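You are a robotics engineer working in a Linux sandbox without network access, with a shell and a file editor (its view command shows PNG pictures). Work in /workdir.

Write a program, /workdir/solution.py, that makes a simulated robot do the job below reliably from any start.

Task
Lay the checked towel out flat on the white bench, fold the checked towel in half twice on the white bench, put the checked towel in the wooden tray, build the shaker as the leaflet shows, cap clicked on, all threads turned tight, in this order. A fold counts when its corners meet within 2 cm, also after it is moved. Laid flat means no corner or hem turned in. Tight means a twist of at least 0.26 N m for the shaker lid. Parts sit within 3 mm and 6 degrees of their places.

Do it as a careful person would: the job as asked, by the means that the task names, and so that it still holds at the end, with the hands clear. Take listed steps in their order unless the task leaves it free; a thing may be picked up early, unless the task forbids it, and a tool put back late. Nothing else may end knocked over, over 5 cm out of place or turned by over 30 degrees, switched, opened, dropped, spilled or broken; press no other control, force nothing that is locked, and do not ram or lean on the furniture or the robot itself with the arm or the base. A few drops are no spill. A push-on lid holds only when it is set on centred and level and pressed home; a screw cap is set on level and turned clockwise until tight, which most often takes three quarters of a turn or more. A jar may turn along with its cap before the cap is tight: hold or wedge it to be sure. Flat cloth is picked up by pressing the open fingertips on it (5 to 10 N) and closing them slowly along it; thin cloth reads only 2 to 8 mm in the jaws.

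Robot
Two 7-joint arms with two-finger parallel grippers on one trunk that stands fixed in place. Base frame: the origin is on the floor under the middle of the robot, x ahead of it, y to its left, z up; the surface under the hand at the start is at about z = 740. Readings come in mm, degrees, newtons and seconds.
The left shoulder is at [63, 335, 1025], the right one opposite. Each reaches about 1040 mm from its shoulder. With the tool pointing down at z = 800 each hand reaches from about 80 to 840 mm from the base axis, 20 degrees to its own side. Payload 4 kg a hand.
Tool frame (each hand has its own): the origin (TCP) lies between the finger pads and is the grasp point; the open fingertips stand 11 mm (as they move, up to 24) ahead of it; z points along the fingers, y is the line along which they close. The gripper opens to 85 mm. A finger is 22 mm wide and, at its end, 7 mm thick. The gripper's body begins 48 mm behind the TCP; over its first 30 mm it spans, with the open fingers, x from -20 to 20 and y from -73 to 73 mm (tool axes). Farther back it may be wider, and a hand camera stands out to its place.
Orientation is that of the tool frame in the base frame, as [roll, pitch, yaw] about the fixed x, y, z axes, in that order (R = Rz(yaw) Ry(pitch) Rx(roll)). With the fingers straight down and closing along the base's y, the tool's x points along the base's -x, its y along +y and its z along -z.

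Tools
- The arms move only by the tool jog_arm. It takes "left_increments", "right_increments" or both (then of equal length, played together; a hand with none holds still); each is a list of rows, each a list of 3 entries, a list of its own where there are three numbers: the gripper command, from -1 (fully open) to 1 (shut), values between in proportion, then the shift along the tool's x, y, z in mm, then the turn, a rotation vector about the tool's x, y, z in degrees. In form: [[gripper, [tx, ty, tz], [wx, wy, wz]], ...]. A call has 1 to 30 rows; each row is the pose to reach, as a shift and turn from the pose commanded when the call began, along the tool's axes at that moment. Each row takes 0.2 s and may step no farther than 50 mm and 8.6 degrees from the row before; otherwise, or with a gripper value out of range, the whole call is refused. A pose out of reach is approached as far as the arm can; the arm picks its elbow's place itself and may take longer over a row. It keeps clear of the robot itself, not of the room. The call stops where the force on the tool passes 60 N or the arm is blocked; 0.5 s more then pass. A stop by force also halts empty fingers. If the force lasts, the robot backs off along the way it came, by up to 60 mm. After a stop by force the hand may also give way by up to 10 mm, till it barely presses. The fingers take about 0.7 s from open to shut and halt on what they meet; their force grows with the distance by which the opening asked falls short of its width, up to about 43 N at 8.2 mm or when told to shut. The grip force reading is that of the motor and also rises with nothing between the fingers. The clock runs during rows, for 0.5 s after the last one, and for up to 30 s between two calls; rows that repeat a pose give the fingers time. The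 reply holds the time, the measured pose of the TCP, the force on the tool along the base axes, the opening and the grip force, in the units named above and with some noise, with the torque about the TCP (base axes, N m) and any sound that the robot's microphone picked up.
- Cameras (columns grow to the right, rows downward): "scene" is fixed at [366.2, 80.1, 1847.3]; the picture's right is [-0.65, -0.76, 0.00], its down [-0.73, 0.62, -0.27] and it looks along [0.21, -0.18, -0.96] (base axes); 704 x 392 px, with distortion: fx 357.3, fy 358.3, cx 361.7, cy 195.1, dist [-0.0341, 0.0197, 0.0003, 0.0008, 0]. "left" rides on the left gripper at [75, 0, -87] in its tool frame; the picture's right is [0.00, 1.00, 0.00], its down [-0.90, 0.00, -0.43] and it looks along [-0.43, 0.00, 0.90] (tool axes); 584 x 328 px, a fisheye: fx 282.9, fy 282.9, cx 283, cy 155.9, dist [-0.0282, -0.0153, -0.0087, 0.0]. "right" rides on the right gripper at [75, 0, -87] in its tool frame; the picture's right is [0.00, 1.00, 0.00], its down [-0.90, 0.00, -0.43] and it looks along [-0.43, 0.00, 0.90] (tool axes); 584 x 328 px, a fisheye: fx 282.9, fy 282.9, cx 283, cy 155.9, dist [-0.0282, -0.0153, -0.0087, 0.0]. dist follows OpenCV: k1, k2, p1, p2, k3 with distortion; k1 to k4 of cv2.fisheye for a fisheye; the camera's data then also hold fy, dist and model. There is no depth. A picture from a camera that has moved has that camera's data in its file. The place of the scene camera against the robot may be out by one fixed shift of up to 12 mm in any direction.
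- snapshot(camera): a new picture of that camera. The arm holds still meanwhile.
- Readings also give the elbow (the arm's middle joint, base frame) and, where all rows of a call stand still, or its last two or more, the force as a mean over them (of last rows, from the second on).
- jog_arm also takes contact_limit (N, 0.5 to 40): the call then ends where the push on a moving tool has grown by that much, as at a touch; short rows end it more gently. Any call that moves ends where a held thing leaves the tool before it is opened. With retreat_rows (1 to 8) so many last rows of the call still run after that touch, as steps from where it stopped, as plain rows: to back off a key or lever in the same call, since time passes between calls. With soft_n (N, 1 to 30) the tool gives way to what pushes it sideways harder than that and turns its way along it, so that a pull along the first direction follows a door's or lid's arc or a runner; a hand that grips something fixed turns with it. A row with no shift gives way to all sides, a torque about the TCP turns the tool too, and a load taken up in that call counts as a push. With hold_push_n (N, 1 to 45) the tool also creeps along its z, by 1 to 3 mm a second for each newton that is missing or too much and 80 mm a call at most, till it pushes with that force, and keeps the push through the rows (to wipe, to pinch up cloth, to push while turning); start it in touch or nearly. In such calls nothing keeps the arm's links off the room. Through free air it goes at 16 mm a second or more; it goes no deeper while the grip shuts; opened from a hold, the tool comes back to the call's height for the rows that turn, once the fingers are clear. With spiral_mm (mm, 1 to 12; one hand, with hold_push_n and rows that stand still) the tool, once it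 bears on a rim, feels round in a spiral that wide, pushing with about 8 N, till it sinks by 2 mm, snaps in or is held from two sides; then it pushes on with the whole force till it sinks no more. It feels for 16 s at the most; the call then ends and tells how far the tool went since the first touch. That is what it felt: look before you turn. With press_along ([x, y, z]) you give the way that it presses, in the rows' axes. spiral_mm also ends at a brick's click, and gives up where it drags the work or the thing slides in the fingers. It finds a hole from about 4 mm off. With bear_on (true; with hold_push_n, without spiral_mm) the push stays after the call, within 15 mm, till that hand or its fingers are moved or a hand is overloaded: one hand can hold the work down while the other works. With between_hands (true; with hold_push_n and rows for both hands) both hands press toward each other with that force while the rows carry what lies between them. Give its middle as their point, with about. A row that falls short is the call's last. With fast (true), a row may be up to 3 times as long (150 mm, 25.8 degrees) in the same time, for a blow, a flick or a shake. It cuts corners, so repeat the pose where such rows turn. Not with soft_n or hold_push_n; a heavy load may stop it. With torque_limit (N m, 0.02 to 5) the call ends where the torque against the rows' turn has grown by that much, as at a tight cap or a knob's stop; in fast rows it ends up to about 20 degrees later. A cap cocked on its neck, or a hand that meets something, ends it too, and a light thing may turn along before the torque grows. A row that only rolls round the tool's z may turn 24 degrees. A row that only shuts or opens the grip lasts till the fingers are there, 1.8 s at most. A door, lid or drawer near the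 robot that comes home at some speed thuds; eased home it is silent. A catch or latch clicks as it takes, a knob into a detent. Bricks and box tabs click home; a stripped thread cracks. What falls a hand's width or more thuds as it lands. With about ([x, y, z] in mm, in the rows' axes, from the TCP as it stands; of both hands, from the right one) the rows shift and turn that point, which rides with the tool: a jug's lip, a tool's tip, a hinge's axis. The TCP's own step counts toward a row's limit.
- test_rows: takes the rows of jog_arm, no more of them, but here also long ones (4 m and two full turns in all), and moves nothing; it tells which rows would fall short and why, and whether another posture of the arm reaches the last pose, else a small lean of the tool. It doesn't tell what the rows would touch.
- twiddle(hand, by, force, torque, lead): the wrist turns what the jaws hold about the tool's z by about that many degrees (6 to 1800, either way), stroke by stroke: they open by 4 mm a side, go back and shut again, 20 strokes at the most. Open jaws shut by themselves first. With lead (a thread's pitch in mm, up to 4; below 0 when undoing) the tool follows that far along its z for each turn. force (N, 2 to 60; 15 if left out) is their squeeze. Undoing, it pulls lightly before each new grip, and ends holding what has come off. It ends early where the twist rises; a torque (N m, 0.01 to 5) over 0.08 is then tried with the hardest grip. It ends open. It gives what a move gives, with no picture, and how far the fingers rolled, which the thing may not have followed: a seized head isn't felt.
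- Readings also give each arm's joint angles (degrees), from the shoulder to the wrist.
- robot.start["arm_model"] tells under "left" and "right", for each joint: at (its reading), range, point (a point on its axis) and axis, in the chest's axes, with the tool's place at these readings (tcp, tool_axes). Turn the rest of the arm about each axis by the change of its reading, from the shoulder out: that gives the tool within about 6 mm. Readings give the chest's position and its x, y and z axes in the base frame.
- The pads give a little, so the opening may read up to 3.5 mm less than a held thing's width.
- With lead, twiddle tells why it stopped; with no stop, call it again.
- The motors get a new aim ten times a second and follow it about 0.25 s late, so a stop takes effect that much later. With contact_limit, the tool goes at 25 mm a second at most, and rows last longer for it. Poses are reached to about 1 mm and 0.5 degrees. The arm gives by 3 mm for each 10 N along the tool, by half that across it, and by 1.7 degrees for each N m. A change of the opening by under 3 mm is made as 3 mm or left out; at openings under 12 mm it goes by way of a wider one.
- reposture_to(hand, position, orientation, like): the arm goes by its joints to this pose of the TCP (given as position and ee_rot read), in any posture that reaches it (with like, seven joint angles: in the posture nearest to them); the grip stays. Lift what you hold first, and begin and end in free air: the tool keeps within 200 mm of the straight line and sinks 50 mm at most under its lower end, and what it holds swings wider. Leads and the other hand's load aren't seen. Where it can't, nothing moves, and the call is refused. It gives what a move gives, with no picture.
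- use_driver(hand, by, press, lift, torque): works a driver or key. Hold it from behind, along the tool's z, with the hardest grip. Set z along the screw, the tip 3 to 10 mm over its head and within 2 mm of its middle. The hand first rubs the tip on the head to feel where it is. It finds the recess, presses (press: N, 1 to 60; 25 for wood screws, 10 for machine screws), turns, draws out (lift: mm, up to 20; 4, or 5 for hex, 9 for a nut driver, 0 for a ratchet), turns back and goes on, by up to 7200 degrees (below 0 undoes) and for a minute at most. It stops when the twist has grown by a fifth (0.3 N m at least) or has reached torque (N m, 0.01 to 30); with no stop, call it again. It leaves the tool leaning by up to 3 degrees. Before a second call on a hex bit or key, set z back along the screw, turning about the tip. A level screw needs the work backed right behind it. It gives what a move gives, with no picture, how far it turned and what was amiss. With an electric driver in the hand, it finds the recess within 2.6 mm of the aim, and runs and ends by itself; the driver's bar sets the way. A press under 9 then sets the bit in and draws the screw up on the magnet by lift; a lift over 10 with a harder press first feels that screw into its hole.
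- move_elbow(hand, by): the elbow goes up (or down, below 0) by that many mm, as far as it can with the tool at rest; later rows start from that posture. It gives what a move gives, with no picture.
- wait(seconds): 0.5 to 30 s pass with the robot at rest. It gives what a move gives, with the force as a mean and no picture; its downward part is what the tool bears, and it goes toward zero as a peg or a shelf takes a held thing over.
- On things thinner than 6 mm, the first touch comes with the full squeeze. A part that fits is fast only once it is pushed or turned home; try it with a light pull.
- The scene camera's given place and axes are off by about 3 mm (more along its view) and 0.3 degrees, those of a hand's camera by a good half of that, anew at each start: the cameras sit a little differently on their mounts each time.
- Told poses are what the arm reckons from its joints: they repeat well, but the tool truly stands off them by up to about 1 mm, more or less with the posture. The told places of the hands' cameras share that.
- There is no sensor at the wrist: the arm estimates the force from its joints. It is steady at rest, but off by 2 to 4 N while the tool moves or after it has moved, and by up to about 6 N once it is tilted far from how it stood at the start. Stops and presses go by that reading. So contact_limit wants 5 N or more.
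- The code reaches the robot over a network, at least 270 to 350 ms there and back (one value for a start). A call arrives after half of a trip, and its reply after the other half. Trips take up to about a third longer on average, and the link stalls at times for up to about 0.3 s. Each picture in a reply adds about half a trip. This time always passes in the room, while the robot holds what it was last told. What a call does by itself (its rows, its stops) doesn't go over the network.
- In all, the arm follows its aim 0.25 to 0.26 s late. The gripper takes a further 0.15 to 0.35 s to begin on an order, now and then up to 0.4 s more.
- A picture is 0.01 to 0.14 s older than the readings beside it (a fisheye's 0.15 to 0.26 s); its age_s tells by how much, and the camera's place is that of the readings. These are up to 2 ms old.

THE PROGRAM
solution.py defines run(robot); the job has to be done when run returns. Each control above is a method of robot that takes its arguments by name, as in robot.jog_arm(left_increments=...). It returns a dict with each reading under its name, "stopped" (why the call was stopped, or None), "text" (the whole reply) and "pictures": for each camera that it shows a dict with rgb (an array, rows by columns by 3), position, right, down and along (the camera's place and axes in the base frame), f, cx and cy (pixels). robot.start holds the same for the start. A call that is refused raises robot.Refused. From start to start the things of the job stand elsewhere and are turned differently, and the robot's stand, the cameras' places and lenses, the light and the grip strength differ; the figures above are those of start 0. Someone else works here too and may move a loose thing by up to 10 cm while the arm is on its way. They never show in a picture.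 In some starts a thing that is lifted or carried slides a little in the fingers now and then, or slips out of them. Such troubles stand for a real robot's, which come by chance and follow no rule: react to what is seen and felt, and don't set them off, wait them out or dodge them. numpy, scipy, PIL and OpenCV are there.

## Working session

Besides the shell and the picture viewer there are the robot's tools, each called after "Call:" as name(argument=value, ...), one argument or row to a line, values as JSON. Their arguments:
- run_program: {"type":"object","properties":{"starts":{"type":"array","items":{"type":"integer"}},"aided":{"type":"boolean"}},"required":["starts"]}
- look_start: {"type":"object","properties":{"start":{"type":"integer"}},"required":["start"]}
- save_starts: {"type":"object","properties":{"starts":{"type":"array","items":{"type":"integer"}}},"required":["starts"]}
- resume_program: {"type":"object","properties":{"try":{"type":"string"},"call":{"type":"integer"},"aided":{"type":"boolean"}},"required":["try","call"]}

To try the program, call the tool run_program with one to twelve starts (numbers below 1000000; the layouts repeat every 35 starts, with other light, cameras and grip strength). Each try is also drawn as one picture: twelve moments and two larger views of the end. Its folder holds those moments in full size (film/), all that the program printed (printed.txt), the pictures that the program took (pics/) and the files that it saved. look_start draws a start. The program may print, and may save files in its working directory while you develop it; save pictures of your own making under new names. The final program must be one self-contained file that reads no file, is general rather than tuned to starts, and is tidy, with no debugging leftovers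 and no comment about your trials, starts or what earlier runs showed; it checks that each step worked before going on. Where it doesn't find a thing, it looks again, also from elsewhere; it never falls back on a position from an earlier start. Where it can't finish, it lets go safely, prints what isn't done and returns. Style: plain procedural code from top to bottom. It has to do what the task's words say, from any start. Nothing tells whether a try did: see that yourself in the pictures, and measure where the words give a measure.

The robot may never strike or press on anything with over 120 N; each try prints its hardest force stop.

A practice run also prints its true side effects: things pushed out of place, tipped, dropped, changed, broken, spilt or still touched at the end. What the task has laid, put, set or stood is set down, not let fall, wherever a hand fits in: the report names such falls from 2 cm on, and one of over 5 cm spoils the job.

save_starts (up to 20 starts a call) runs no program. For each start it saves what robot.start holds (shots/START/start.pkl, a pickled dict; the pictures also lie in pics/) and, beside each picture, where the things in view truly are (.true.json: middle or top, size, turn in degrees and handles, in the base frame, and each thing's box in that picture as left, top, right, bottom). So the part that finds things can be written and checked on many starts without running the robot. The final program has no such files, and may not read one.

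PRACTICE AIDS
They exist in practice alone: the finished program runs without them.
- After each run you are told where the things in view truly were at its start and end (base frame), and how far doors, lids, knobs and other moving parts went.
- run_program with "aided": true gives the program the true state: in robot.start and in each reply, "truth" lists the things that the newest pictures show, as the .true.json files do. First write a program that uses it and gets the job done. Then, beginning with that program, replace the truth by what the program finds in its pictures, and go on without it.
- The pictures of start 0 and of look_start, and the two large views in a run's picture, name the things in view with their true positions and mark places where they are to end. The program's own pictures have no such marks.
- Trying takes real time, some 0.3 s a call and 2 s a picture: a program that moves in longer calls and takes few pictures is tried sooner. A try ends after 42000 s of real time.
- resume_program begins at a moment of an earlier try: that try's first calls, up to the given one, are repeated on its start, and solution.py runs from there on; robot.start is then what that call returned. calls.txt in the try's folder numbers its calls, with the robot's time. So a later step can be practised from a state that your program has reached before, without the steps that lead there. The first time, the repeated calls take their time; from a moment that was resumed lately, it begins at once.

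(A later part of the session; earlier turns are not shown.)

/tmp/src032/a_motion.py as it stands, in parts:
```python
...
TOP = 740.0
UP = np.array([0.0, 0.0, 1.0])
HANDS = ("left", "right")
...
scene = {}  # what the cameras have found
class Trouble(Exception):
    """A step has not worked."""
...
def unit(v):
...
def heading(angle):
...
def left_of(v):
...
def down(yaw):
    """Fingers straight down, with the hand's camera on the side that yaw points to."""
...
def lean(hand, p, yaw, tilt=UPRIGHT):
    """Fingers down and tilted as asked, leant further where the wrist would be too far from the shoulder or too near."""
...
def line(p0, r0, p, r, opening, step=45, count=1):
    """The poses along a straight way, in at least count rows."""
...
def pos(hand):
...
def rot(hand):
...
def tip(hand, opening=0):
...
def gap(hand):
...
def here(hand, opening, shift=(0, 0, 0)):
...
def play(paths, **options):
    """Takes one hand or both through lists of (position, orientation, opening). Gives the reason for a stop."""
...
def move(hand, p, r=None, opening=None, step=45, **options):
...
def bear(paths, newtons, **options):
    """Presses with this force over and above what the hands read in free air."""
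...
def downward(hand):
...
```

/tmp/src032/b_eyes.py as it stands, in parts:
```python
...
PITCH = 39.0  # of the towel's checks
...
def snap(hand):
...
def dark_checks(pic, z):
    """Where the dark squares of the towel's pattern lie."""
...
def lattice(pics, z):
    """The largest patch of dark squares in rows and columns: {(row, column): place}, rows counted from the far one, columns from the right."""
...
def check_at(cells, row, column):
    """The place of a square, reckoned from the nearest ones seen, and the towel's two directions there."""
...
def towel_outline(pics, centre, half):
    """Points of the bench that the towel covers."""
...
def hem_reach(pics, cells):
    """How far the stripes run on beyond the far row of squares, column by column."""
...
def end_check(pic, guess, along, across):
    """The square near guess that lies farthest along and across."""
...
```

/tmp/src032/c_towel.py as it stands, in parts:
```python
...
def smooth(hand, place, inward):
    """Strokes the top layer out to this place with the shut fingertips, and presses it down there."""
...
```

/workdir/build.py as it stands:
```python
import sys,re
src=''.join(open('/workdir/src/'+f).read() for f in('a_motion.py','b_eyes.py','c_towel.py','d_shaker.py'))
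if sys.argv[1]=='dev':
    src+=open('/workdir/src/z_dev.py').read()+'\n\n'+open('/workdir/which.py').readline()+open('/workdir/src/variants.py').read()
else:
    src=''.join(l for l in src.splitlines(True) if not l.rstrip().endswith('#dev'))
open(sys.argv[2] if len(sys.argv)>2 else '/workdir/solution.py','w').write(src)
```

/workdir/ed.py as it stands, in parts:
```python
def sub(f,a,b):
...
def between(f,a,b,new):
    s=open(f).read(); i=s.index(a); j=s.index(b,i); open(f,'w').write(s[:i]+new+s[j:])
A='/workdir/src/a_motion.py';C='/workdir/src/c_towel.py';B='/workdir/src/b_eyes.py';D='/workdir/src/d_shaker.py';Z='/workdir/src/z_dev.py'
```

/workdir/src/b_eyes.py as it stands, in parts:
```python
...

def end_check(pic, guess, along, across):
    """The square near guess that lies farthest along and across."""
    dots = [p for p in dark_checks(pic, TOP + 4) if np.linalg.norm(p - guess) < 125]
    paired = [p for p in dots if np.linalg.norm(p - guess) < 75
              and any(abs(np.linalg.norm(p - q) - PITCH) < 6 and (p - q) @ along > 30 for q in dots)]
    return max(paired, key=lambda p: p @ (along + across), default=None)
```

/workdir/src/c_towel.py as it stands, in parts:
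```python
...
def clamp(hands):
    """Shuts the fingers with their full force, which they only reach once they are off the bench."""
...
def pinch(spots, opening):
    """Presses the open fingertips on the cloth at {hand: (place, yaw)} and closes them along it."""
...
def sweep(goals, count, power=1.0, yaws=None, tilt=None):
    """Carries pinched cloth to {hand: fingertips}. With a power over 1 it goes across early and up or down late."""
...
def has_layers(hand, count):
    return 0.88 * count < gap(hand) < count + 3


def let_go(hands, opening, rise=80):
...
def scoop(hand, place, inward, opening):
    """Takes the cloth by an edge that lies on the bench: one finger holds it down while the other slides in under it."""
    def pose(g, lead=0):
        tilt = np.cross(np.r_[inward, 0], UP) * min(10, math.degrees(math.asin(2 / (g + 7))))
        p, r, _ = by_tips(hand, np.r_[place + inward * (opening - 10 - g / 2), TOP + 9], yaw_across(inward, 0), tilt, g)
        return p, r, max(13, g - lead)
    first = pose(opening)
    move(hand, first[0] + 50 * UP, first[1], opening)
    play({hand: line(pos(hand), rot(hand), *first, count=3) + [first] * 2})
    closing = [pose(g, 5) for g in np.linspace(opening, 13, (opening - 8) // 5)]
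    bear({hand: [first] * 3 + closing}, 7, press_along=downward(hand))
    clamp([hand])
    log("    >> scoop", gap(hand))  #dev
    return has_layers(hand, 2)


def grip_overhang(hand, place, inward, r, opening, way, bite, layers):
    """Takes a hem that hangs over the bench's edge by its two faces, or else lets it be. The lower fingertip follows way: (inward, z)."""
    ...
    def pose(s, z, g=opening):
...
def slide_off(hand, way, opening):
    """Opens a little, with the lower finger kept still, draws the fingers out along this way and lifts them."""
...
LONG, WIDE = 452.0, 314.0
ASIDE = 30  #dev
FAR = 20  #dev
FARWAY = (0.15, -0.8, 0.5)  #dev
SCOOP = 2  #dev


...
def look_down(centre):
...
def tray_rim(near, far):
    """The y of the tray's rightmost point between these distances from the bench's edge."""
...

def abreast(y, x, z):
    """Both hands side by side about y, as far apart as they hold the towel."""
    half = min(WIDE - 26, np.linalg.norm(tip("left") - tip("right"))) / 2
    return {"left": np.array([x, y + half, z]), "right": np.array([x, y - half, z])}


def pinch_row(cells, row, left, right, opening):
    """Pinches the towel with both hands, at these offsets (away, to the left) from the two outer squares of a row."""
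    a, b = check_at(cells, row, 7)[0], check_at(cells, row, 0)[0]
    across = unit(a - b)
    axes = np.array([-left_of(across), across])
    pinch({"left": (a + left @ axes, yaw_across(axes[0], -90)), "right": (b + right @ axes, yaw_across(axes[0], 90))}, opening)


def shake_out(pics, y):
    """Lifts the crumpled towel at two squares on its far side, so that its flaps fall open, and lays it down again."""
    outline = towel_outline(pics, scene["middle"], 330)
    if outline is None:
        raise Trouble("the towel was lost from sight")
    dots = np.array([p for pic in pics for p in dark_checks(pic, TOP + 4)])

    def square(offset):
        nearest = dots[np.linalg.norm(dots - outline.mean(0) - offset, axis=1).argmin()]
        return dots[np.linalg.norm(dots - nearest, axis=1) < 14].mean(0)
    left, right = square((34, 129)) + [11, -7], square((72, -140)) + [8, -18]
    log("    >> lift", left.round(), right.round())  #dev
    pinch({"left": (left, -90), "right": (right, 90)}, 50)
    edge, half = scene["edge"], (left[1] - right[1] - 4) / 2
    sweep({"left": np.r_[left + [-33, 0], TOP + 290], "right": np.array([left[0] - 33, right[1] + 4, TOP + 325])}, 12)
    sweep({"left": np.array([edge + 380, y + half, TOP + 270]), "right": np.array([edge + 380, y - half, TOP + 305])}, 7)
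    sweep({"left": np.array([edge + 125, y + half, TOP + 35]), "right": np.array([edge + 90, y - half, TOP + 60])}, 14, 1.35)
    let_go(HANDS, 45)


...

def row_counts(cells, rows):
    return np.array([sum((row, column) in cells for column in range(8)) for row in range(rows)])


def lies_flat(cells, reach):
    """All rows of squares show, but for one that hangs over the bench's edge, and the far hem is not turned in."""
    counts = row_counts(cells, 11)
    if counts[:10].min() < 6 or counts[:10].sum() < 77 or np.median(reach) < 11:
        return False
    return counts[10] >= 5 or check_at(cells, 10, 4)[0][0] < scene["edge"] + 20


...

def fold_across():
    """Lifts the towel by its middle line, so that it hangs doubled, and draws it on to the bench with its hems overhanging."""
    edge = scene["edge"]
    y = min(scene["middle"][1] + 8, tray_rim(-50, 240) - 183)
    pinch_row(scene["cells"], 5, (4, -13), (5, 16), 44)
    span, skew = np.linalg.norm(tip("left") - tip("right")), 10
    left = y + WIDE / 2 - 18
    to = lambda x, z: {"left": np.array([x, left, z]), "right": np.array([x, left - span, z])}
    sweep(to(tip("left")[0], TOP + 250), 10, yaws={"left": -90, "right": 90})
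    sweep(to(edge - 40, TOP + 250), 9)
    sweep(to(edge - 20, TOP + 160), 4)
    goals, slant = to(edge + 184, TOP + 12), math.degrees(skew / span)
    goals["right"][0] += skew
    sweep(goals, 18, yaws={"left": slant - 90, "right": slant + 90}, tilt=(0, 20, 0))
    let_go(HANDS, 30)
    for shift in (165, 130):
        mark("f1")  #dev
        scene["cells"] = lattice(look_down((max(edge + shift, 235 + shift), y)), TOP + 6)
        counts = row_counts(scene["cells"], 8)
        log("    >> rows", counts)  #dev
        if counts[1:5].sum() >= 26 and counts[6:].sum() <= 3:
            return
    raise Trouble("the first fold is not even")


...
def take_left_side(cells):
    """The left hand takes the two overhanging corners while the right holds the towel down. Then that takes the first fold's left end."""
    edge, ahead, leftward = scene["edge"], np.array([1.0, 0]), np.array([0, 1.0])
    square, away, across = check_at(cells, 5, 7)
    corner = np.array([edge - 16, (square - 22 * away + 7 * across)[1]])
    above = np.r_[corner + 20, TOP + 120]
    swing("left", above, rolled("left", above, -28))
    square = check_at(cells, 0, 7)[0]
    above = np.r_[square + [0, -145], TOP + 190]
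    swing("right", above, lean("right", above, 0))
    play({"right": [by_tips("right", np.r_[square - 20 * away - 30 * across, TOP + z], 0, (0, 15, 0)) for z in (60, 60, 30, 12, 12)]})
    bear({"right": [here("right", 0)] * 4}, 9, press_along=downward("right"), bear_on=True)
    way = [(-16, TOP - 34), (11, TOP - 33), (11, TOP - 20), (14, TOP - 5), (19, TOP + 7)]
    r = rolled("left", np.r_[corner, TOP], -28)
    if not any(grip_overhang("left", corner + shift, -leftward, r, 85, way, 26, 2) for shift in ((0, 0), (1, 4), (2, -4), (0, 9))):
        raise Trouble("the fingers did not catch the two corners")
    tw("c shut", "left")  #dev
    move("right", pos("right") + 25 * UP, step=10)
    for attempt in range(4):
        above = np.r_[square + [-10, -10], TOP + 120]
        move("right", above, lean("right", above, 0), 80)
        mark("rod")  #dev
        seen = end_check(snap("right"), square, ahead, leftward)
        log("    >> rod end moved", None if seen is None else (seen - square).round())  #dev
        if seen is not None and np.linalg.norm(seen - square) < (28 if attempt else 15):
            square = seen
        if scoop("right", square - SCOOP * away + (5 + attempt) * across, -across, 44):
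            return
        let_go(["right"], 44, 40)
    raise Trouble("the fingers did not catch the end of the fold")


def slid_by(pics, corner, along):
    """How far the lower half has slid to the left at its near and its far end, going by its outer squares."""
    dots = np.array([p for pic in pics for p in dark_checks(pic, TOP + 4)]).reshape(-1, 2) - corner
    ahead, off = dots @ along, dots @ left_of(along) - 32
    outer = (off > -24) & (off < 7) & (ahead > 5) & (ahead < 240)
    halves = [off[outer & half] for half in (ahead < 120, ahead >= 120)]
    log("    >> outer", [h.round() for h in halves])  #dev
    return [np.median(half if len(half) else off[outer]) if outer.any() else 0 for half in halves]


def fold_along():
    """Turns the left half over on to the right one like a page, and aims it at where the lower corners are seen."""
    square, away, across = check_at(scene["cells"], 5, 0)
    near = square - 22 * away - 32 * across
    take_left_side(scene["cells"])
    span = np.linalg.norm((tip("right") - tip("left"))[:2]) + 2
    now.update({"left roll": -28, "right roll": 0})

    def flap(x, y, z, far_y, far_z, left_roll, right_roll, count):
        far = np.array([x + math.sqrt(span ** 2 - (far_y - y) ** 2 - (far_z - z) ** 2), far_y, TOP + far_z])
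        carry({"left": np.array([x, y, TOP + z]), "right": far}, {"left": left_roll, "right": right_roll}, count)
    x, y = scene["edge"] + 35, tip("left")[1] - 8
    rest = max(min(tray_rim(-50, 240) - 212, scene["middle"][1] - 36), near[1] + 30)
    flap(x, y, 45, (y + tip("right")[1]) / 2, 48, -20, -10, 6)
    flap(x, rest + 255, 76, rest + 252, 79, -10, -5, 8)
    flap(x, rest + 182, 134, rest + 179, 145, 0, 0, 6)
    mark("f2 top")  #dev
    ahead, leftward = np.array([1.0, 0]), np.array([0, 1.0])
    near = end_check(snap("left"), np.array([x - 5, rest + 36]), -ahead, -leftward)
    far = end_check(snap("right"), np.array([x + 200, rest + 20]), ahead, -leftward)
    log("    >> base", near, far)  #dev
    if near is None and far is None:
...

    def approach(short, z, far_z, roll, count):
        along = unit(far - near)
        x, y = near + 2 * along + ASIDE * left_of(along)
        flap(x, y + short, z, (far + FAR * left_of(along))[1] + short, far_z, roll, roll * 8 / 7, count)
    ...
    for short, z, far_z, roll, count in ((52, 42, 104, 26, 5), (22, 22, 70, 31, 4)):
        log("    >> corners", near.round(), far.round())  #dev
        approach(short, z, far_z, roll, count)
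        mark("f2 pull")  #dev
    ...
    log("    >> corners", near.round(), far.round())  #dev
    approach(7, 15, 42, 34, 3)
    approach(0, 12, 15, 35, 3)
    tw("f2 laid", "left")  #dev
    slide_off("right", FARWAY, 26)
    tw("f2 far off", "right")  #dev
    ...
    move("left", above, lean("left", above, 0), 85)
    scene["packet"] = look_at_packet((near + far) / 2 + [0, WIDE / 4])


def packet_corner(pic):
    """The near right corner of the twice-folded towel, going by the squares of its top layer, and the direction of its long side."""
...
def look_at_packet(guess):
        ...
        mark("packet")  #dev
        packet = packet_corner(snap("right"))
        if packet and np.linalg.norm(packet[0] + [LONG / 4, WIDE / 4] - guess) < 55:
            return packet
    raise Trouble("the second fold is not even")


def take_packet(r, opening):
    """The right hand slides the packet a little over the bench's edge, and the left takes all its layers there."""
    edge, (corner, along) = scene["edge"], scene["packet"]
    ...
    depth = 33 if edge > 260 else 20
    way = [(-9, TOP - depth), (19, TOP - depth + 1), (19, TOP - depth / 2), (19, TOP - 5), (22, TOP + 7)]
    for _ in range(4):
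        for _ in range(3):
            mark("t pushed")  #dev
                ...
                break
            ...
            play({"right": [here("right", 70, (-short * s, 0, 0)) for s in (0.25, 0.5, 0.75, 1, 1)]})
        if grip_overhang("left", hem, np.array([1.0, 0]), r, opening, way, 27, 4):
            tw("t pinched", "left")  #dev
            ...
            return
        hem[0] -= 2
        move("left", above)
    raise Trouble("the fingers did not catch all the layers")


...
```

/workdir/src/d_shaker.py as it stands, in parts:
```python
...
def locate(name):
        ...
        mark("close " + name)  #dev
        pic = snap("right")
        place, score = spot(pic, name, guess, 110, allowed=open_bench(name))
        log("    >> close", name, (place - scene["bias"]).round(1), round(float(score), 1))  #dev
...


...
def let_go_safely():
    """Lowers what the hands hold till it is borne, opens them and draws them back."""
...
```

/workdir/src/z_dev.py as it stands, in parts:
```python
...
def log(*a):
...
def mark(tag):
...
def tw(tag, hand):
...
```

```bash
cd /workdir; cp -r src /tmp/src033; cat ed.py; cat > /tmp/e1.py <<'E'
import sys;sys.path.insert(0,'/workdir')
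from ed import *
sub(C,'''ASIDE = 30  #dev
FAR = 20  #dev
FARWAY = (0.15, -0.8, 0.5)  #dev
SCOOP = 2  #dev
''','''LIFT = 100  #dev
SCOOP = 10  #dev
''')
sub(C,'''    move(hand, first[0] + 50 * UP, first[1], opening)
    play({hand: line(pos(hand), rot(hand), *first, count=3) + [first] * 2})
    closing = [pose(g, 5) for g in np.linspace(opening, 13, (opening - 8) // 5)]
    bear({hand: [first] * 3 + closing}, 7, press_along=downward(hand))
    clamp([hand])
    log("    >> scoop", gap(hand))  #dev
    return has_layers(hand, 2)
''','''    move(hand, first[0] + 40 * UP, first[1], opening)
    if move(hand, first[0], step=8, contact_limit=12):
        return False
    tw("scoop", hand)  #dev
    closing = [pose(g, 5) for g in np.linspace(opening, 13, (opening - 8) // 5)]
    bear({hand: [first] * 3 + closing}, 10, press_along=downward(hand))
    clamp([hand])
    log("    >> scoop", gap(hand))  #dev
    tw("scooped", hand)  #dev
    return has_layers(hand, 2)
''')
sub(C,'return 0.88 * count < gap(hand) < count + 3','return 1.07 * count - 0.38 < gap(hand) < count + 3.3')
# lay flat
between(C,'def abreast(y, x, z):','def pinch_row(','')
between(C,'def shake_out(pics, y):','def row_counts(','''def lay_back(y, longer):
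    """Lifts the pinched towel, so that its flaps fall open, and lays it down with its far hem first. It hangs longer by {hand: mm}."""
    edge, left, right = scene["edge"], tip("left"), tip("right")
    sides = {"left": left[1], "right": right[1] + 4}
    sweep({hand: np.array([left[0] - 33, sides[hand], TOP + 290 + longer[hand]]) for hand in HANDS}, 12, yaws={"left": -90, "right": 90})
    y -= (sides["left"] + sides["right"]) / 2
    sweep({hand: np.array([edge + 380, y + sides[hand], TOP + 270 + longer[hand]]) for hand in HANDS}, 7)
    sweep({hand: np.array([edge + 125 - longer[hand], y + sides[hand], TOP + 35 + 0.7 * longer[hand]]) for hand in HANDS}, 14, 1.35)
    let_go(HANDS, 45)


def shake_out(pics, y):
    """Takes the crumpled towel at two squares on its far side and lays it down anew."""
    outline = towel_outline(pics, scene["middle"], 330)
    if outline is None:
        raise Trouble("the towel was lost from sight")
    dots = np.array([p for pic in pics for p in dark_checks(pic, TOP + 4)])

    def square(offset):
        nearest = dots[np.linalg.norm(dots - outline.mean(0) - offset, axis=1).argmin()]
        return dots[np.linalg.norm(dots - nearest, axis=1) < 14].mean(0)
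    pinch({"left": (square((34, 129)) + [11, -7], -90), "right": (square((72, -140)) + [8, -18], 90)}, 50)
    lay_back(y - 18, {"left": 0, "right": 35})


def drape(cells, reach, y):
    """Hangs the towel by the ends of its far hem in front of the bench, and draws it up over the edge."""
    def hold(columns, aside):
        seen = [column for column in columns if (0, column) in cells] or columns[:1]
        column = next((column for column in seen if reach[column] >= 22), seen[0])
        return 14 if reach[column] >= 22 else -5, aside if column == columns[0] else PITCH * (column - columns[0])
    edge = scene["edge"]
    far = min(scene["foot"](y - WIDE / 2) + 2, scene["foot"](y + WIDE / 2) + 2, edge + LONG + 13)
    holds = {"left": hold((7, 6, 5), -5), "right": hold((0, 1, 2), -19)}
    pinch_row(cells, 0, holds["left"], holds["right"], 46)
    span = 7 * PITCH + holds["left"][1] - holds["right"][1]
    span = np.clip(np.linalg.norm(tip("left") - tip("right")), span - 8, span + 1)
    sides = {"left": y + span / 2, "right": y - span / 2}
    to = lambda x, z, way: {hand: np.array([x, sides[hand], z]) + way * (holds[hand][0] - 14) for hand in HANDS}
    sweep(to(edge - 25, TOP + 445, UP), 22, 0.8, {"left": -90, "right": 90})
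    sweep(to(edge - 20, TOP + 260, UP), 6)
    sweep(to(far - 32, TOP + 25, heading(0)), 22)
    sweep(to(far - 32, TOP + 8, heading(0)), 2)
    play({hand: [here(hand, 14, (x, 0, 0)) for x in (0, 0, 5.5, 11, 16.5, 22)]
          + [here(hand, 30, (22 - 17 * s, 0, 70 * s)) for s in (0.25, 0.5, 0.75, 1)] for hand in HANDS})


''')
between(C,'def lies_flat(','def fold_across(','''def lies_flat(cells, reach, least):
    """All rows of squares show, but for one that hangs over the bench's edge, and the far hem runs out fully in at least so many columns."""
    counts = row_counts(cells, 11)
    if counts[:10].min() < 6 or counts[:10].sum() < 77 or ((reach >= 22) & (reach <= 40)).sum() < least:
        return False
    return counts[10] >= 5 or check_at(cells, 10, 4)[0][0] < scene["edge"] + 10


def lay_flat(pics):
    y = min(scene["middle"][1] + 8, tray_rim(-50, LONG + 13) - WIDE / 2 - 12)
    cells, reach, draping = {}, None, False
    for attempt in range(8):
        counts = row_counts(cells, 8)
        draping = not draping and counts[:4].sum() >= 18
        try:
            if draping:
                drape(cells, reach, y)
            elif counts[5:].sum() >= 18:
                pinch_row(cells, 6, (0, -13), (0, -10), 46)
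                lay_back(y, {"left": 35, "right": 35})
            else:
                shake_out(pics, y)
        except Trouble:
            log("    !! flat step failed")  #dev
            let_go_safely()
        mark("flat" if draping else "l1")  #dev
        pics = look_down((scene["edge"] + (220 if draping else 200), y))
        cells = scene["cells"] = lattice(pics, TOP + 2.5)
        reach = hem_reach(pics, cells) if cells else None
        log("    >> rows", row_counts(cells, 11), reach)  #dev
        if lies_flat(cells, reach, 5 - attempt // 2) and not (attempt < RELAY):  #dev
            return  #dev
        continue  #dev
        if lies_flat(cells, reach, 5 - attempt // 2):
            return
    raise Trouble("the towel would not lie flat")


''')
sub(C,'LIFT = 100  #dev\n','LIFT = 100  #dev\nRELAY = 0  #dev\n')
sub(C,'tray_rim(-50, 240) - 183)\n    pinch_row(scene["cells"], 5, (4, -13), (5, 16), 44)','tray_rim(-50, 240) - 186)\n    pinch_row(scene["cells"], 5, (4, -13), (6, -10), 44)')
sub(C,'way = [(-16, TOP - 34), (11, TOP - 33), (11, TOP - 20), (14, TOP - 5), (19, TOP + 7)]','way = [(-16, TOP - 41), (16, TOP - 40), (16, TOP - 25), (19, TOP - 8), (26, TOP + 7)]')
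sub(C,'r, 85, way, 26, 2)','r, 85, way, 35, 2)')
between(C,'''    move("right", pos("right") + 25 * UP, step=10)
    for attempt in range(4):''','def slid_by(','''    move("right", pos("right") + 25 * UP, step=10)
    shift = np.array([201 - math.sqrt(207 ** 2 - 1.05 * LIFT ** 2), -0.22 * LIFT, LIFT - 7])
    move("left", pos("left") + shift, step=15)
    for attempt in range(4):
        above = np.r_[square + [0, -10], TOP + 120]
        move("right", above, lean("right", above, 0), 80)
        mark("rod")  #dev
        seen = end_check(snap("right"), square, ahead, leftward, 11)
        log("    >> rod end moved", None if seen is None else (seen - square).round())  #dev
        if seen is not None and np.linalg.norm(seen - square) < (28 if attempt else 20):
            square = seen
        if scoop("right", square - SCOOP * away + (5 - attempt) * across, -across, 44):
            return
        let_go(["right"], 44, 40)
    raise Trouble("the fingers did not catch the end of the fold")


''')
sub(C,'"""The left hand takes the two overhanging corners while the right holds the towel down. Then that takes the first fold\'s left end."""',
 '"""The left hand takes the two overhanging corners and lifts the left edge by them. Then the right takes the far end of that edge."""')
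sub(B,'def end_check(pic, guess, along, across):','def end_check(pic, guess, along, across, slack=6):')
sub(B,'- PITCH) < 6 and (p - q) @ along > 30','- PITCH) < slack and (p - q) @ along > 30')
sub(C,'span = np.linalg.norm((tip("right") - tip("left"))[:2]) + 2','span = np.linalg.norm(tip("right") - tip("left")) + 1')
between(C,'    x, y = scene["edge"] + 35, tip("left")[1] - 8','    mark("f2 top")','''    x, y = scene["edge"] + 35, tip("right")[1] - 8
    rest = max(min(tray_rim(-50, 240) - 212, scene["middle"][1] - 36), near[1] + 30)
    flap(x, y, 55, y + 4, 50, -20, -10, 6)
    flap(x, rest + 249, 74, rest + 246, 76, -10, -5, 8)
    flap(x, rest + 178, 130, rest + 166, 129, 0, 0, 6)
''')
between(C,'        x, y = near + 2 * along + ASIDE * left_of(along)','        log("    >> corners", near.round(), far.round())  #dev\n        approach(short','''        x, y = near + 8 * along + 32 * left_of(along)
        flap(x, y + short, z, (far + 31 * left_of(along))[1] + short, far_z, roll, roll * 8 / 7, count)
    approach(128, 127, 130, 0, 2)
    approach(92, 100, 123, 13, 4)
    for short, z, far_z, roll, count in ((52, 62, 102, 26, 5), (22, 36, 72, 31, 4)):
''')
sub(C,'approach(7, 15, 42, 34, 3)','approach(7, 21, 44, 34, 3)')
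sub(C,'slide_off("right", FARWAY, 26)','slide_off("right", (0.15, -0.8, 0.5), 26)')
sub(C,'''    scene["packet"] = look_at_packet((near + far) / 2 + [0, WIDE / 4])
''','''    scene["packet"] = look_at_packet((near + far) / 2 + [0, WIDE / 4]) or (near, unit(far - near))
''')
sub(C,'''            return packet
    raise Trouble("the second fold is not even")
''','''            return packet
    if towel_outline([pic], guess, 200) is None:
        raise Trouble("the folded towel was not found")
    print("The folded towel's top layer is not smooth.")
    return None
''')
sub(C,'packet = packet_corner(snap("right"))','pic = snap("right")\n        packet = packet_corner(pic)')
sub(C,'''    way = [(-9, TOP - depth), (19, TOP - depth + 1), (19, TOP - depth / 2), (19, TOP - 5), (22, TOP + 7)]
    for _ in range(4):
''','''    for _ in range(4):
''')
sub(C,'''        if grip_overhang("left", hem, np.array([1.0, 0]), r, opening, way, 27, 4):''','''        deep = min(edge - 7 - hem[0], 27)
        way = [(-9, TOP - depth), (deep, TOP - depth + 1), (deep, TOP - depth / 2), (deep, TOP - 5), (deep + 3, TOP + 7)]
        if grip_overhang("left", hem, np.array([1.0, 0]), r, opening, way, deep + 8, 4):''')
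sub(C,'        hem[0] -= 2\n','        hem[0] = max(hem[0] - 7, edge - 41)\n')
E
python3 /tmp/e1.py; sed -n '/^def take_packet/,/^def put_in/p' src/c_towel.py
```

```text
def sub(f,a,b):
    s=open(f).read(); assert s.count(a)>=1,(f,a[:60]); open(f,'w').write(s.replace(a,b,1))
def between(f,a,b,new):
    s=open(f).read(); i=s.index(a); j=s.index(b,i); open(f,'w').write(s[:i]+new+s[j:])
A='/workdir/src/a_motion.py';C='/workdir/src/c_towel.py';B='/workdir/src/b_eyes.py';D='/workdir/src/d_shaker.py';Z='/workdir/src/z_dev.py'
def take_packet(r, opening):
    """The right hand slides the packet a little over the bench's edge, and the left takes all its layers there."""
    edge, (corner, along) = scene["edge"], scene["packet"]
    x, y = corner + along * LONG / 2 + left_of(along) * (WIDE / 4 - 5)
    hem = np.array([min(corner[0], edge - 27), corner[1] + 24])
    aside, above = np.array([x + 32, y - 170, TOP + 220]), np.r_[hem + [10, 0], TOP + 130]
    move("right", aside, lean("right", aside, 0), 70)
    swing("left", above, r)
    stop = x + 11 + hem[0] - corner[0]
    push = [(x + 32, z) for z in (90, 60, 25, 8, 2, 2)] + [(s, 2) for s in (*np.linspace(x + 32, stop, 12), stop)]
    play({"right": [by_tips("right", np.array([s, y, TOP + z]), 0, opening=70) for s, z in push]})
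    depth = 33 if edge > 260 else 20
    for _ in range(4):
        for _ in range(3):
            mark("t pushed")  #dev
            packet = packet_corner(snap("left"))
            if not packet or np.linalg.norm(packet[0] + [0, 24] - hem) > 50:
                break
            hem[1], short = packet[0][1] + 24, packet[0][0] - hem[0]
            log("    >> short", round(short))  #dev
            if short < 5:
                hem[0] += np.clip(short, -6, 0)
                break
            play({"right": [here("right", 70, (-short * s, 0, 0)) for s in (0.25, 0.5, 0.75, 1, 1)]})
        deep = min(edge - 7 - hem[0], 27)
        way = [(-9, TOP - depth), (deep, TOP - depth + 1), (deep, TOP - depth / 2), (deep, TOP - 5), (deep + 3, TOP + 7)]
        if grip_overhang("left", hem, np.array([1.0, 0]), r, opening, way, deep + 8, 4):
            tw("t pinched", "left")  #dev
            play({"right": [here("right", 70, shift) for shift in ((6, 0, 8), (8, 0, 50), (40, -200, 190))]})
            return
        hem[0] = max(hem[0] - 7, edge - 41)
        move("left", above)
    raise Trouble("the fingers did not catch all the layers")


def put_in_tray():
```

```bash
cd /workdir; cat > /tmp/e2.py <<'E'
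import sys;sys.path.insert(0,'/workdir')
from ed import *
between(C,'def lay_flat(pics):','def fold_across(','''def lay_flat(pics):
    y = min(scene["middle"][1] + 8, tray_rim(-50, LONG + 13) - WIDE / 2 - 12)
    cells, reach = {}, None
    for attempt in range(8):
        counts = row_counts(cells, 10)
        try:
            if counts[7:].sum() >= 16:
                mark("l1")  #dev
                pinch_row(cells, 6, (0, -13), (0, -10), 46)
                lay_back(y, {"left": 35, "right": 35})
            elif counts[:4].sum() >= 18:
                mark("flat")  #dev
                drape(cells, reach, y)
            else:
                mark("l1")  #dev
                shake_out(pics, y)
        except Trouble:
            log("    !! flat step failed")  #dev
            let_go_safely()
        pics = look_down((scene["edge"] + 215, y))
        cells = scene["cells"] = lattice(pics, TOP + 2.5)
        reach = hem_reach(pics, cells) if cells else None
        log("    >> rows", row_counts(cells, 11), reach)  #dev
        if attempt < RELAY: continue  #dev
        if lies_flat(cells, reach, 5 - attempt // 2):
            return
    raise Trouble("the towel would not lie flat")


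''')
sub(C,'''    depth = 33 if edge > 260 else 20
''','''    depth = 33 if edge > 260 else 20

    def push_on(by):
        play({"right": [here("right", 70, (-by * s, 0, 0)) for s in (0.25, 0.5, 0.75, 1, 1)]})
''')
sub(C,'''            play({"right": [here("right", 70, (-short * s, 0, 0)) for s in (0.25, 0.5, 0.75, 1, 1)]})
''','''            push_on(short)
''')
sub(C,'''        hem[0] = max(hem[0] - 7, edge - 41)
        move("left", above)
''','''        move("left", above)
        if hem[0] > edge - 35:
            hem[0] -= 7
            push_on(7)
''')
E
python3 /tmp/e2.py; cat > src/variants.py <<'E'
CAP = 1e9
TOWEL_ONLY = False
V = lambda **k: dict(TOWEL_ONLY=True, CAP=345, **k)
VARIANTS = {17: V(LIFT=100), 20: V(LIFT=125), 10: V(LIFT=70), 14: V(LIFT=100), 23: V(LIFT=125), 30: V(LIFT=70), 21: V(LIFT=100), 18: V(LIFT=125), 9: V(LIFT=70), 2: V(LIFT=100, RELAY=2), 32: V(LIFT=125, RELAY=2), 25: V(LIFT=70)}
E
python3 build.py dev; cat mock2.py | head -60; python3 mock2.py towel runs/029_start20 2>&1 | tail -30 | cut -c1-200
```

```text
import sys,os,pickle,json,numpy as np,importlib.util,traceback,warnings
sys.path.insert(0,'/workdir')
from scipy.spatial.transform import Rotation as Rot
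from lib0 import loadpic,truth
import ds
from mock import balls,clear,Refused
class Mock:
    Refused=Refused
    def __init__(s,start,m,runs):
        s.m=m;s.start=pickle.load(open(f'/workdir/shots/{start}/start.pkl','rb'));s.r={k:v for k,v in s.start.items() if k not in('pictures','arm_model')}
        s.r['text']='';s.r['stopped']=None;s.I=[d for r in runs for d in ds.items(r)];s.k={}
    def st(s): return [f.name for f in traceback.extract_stack()]
    def where(s): return [f.name+str(f.lineno) for f in traceback.extract_stack()[:-2] if f.name not in('play','move','call','ik','jog_arm')][-3:]
    def ik(s,h):
        p=np.array(s.r[h+'_position']);r=Rot.from_euler('xyz',s.r[h+'_ee_rot'],degrees=True).as_matrix()
        w=s.m.wrist_span(h,p,r)
        if not 262<w<724: print('  reach?',h,np.round(p),round(w),s.where())
    def jog_arm(s,left_increments=None,right_increments=None,**kw):
        json.dumps([left_increments,right_increments,kw]);s.r['stopped']=None;s.r['text']='';S=s.st()
        if left_increments and right_increments: assert len(left_increments)==len(right_increments)
        cur={h:(np.array(s.r[h+'_position']),Rot.from_euler('xyz',s.r[h+'_ee_rot'],degrees=True)) for h in('left','right')};best=999
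        for k in range(len(left_increments or right_increments)):
            B=[]
            for h,rows in(('left',left_increments),('right',right_increments)):
                p,r=cur[h];g=s.r[h+'_finger_gap']
                if rows: p,r,g=p+r.apply(rows[k][1]),r*Rot.from_rotvec(rows[k][2],degrees=True),(1-rows[k][0])*42.5
                B.append(balls(p,r.as_matrix(),g))
            best=min(best,clear(*B))
        if best<25: print('  CLOSE',round(best),s.where())
        for h,rows in(('left',left_increments),('right',right_increments)):
            if not rows: continue
            assert len(rows)<=30
            p,r=cur[h];t0,w0=np.zeros(3),Rot.identity()
            for g,t,w in rows:
                W=Rot.from_rotvec(w,degrees=True);d=(w0.inv()*W).as_rotvec(degrees=True)
                if np.linalg.norm(t-t0)>50 or np.linalg.norm(d)>8.6: print('  REFUSED',h,np.linalg.norm(t-t0),d,s.where())
                t0,w0=np.array(t),W
            q=p+r.apply(t0)
            if 'sink' in S and 'drop_in' not in S: q[2]+=10 if 'grasp' in S else 6;s.r['stopped']='stopped in row 3 (right hand): the force on the tool changed by as much as was asked'
            if 'click_on' in S and 'hold_push_n' in kw: s.r['text']='heard: snap'
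            s.r[h+'_position']=list(q);s.r[h+'_ee_rot']=list((r*w0).as_euler('xyz',degrees=True))
            g=(1-g)*42.5
            if g<1:
                g=3.0 if "put_in_tray" not in S else 4.5
                fr=[f for f,_ in traceback.walk_stack(None) if 'name' in f.f_locals and f.f_locals['name'] in s.m.PARTS]
                if fr: g=s.m.PARTS[fr[0].f_locals['name']][0]
                if 'stand_bottle' in S: g=60
            s.r[h+'_finger_gap']=g;s.r[h+'_finger_force']=30;s.ik(h)
        s.r['t']+=0.2*len(left_increments or right_increments)+0.9
        return dict(s.r)
    def reposture_to(s,hand,position,orientation,like=None):
        json.dumps([position,orientation,like]);s.r['stopped']=None
        s.r['t']+=1+np.abs(np.array(like)-s.r[hand+'_joint angles']).max()/20;s.r[hand+'_joint angles']=like
        e=np.linalg.norm(s.m.tool_pose(hand,like)[0]-position)
        if e>3: print('  ik miss',e,s.where())
        s.r[hand+'_position']=position;s.r[hand+'_ee_rot']=orientation;s.ik(hand);return dict(s.r)
    def move_elbow(s,**k): return dict(s.r)
    def twiddle(s,**k): json.dumps(k);return dict(s.r,text='fingers rolled: 700.0',stopped='the twist at the wrist rose to the torque asked for')
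    def snapshot(s,camera):
        s.r['t']+=0.6;tag=s.m.DEV['tag'];I=s.I;S=s.st();d=None
  CLOSE 19 ['dev_run1727', 'fold_along972', 'take_left_side943']
  CLOSE -1 ['dev_run1727', 'fold_along972', 'take_left_side946']
  CLOSE -12 ['fold_along972', 'take_left_side952', 'scoop645']
  CLOSE -12 ['fold_along972', 'take_left_side952', 'scoop646']
  CLOSE -11 ['take_left_side952', 'scoop650', 'bear225']
  CLOSE -12 ['take_left_side952', 'scoop651', 'clamp583']
  CLOSE -4 ['fold_along981', 'flap978', 'carry920']
TROUBLE the towel does not lie well inside the tray
ok t 238
```

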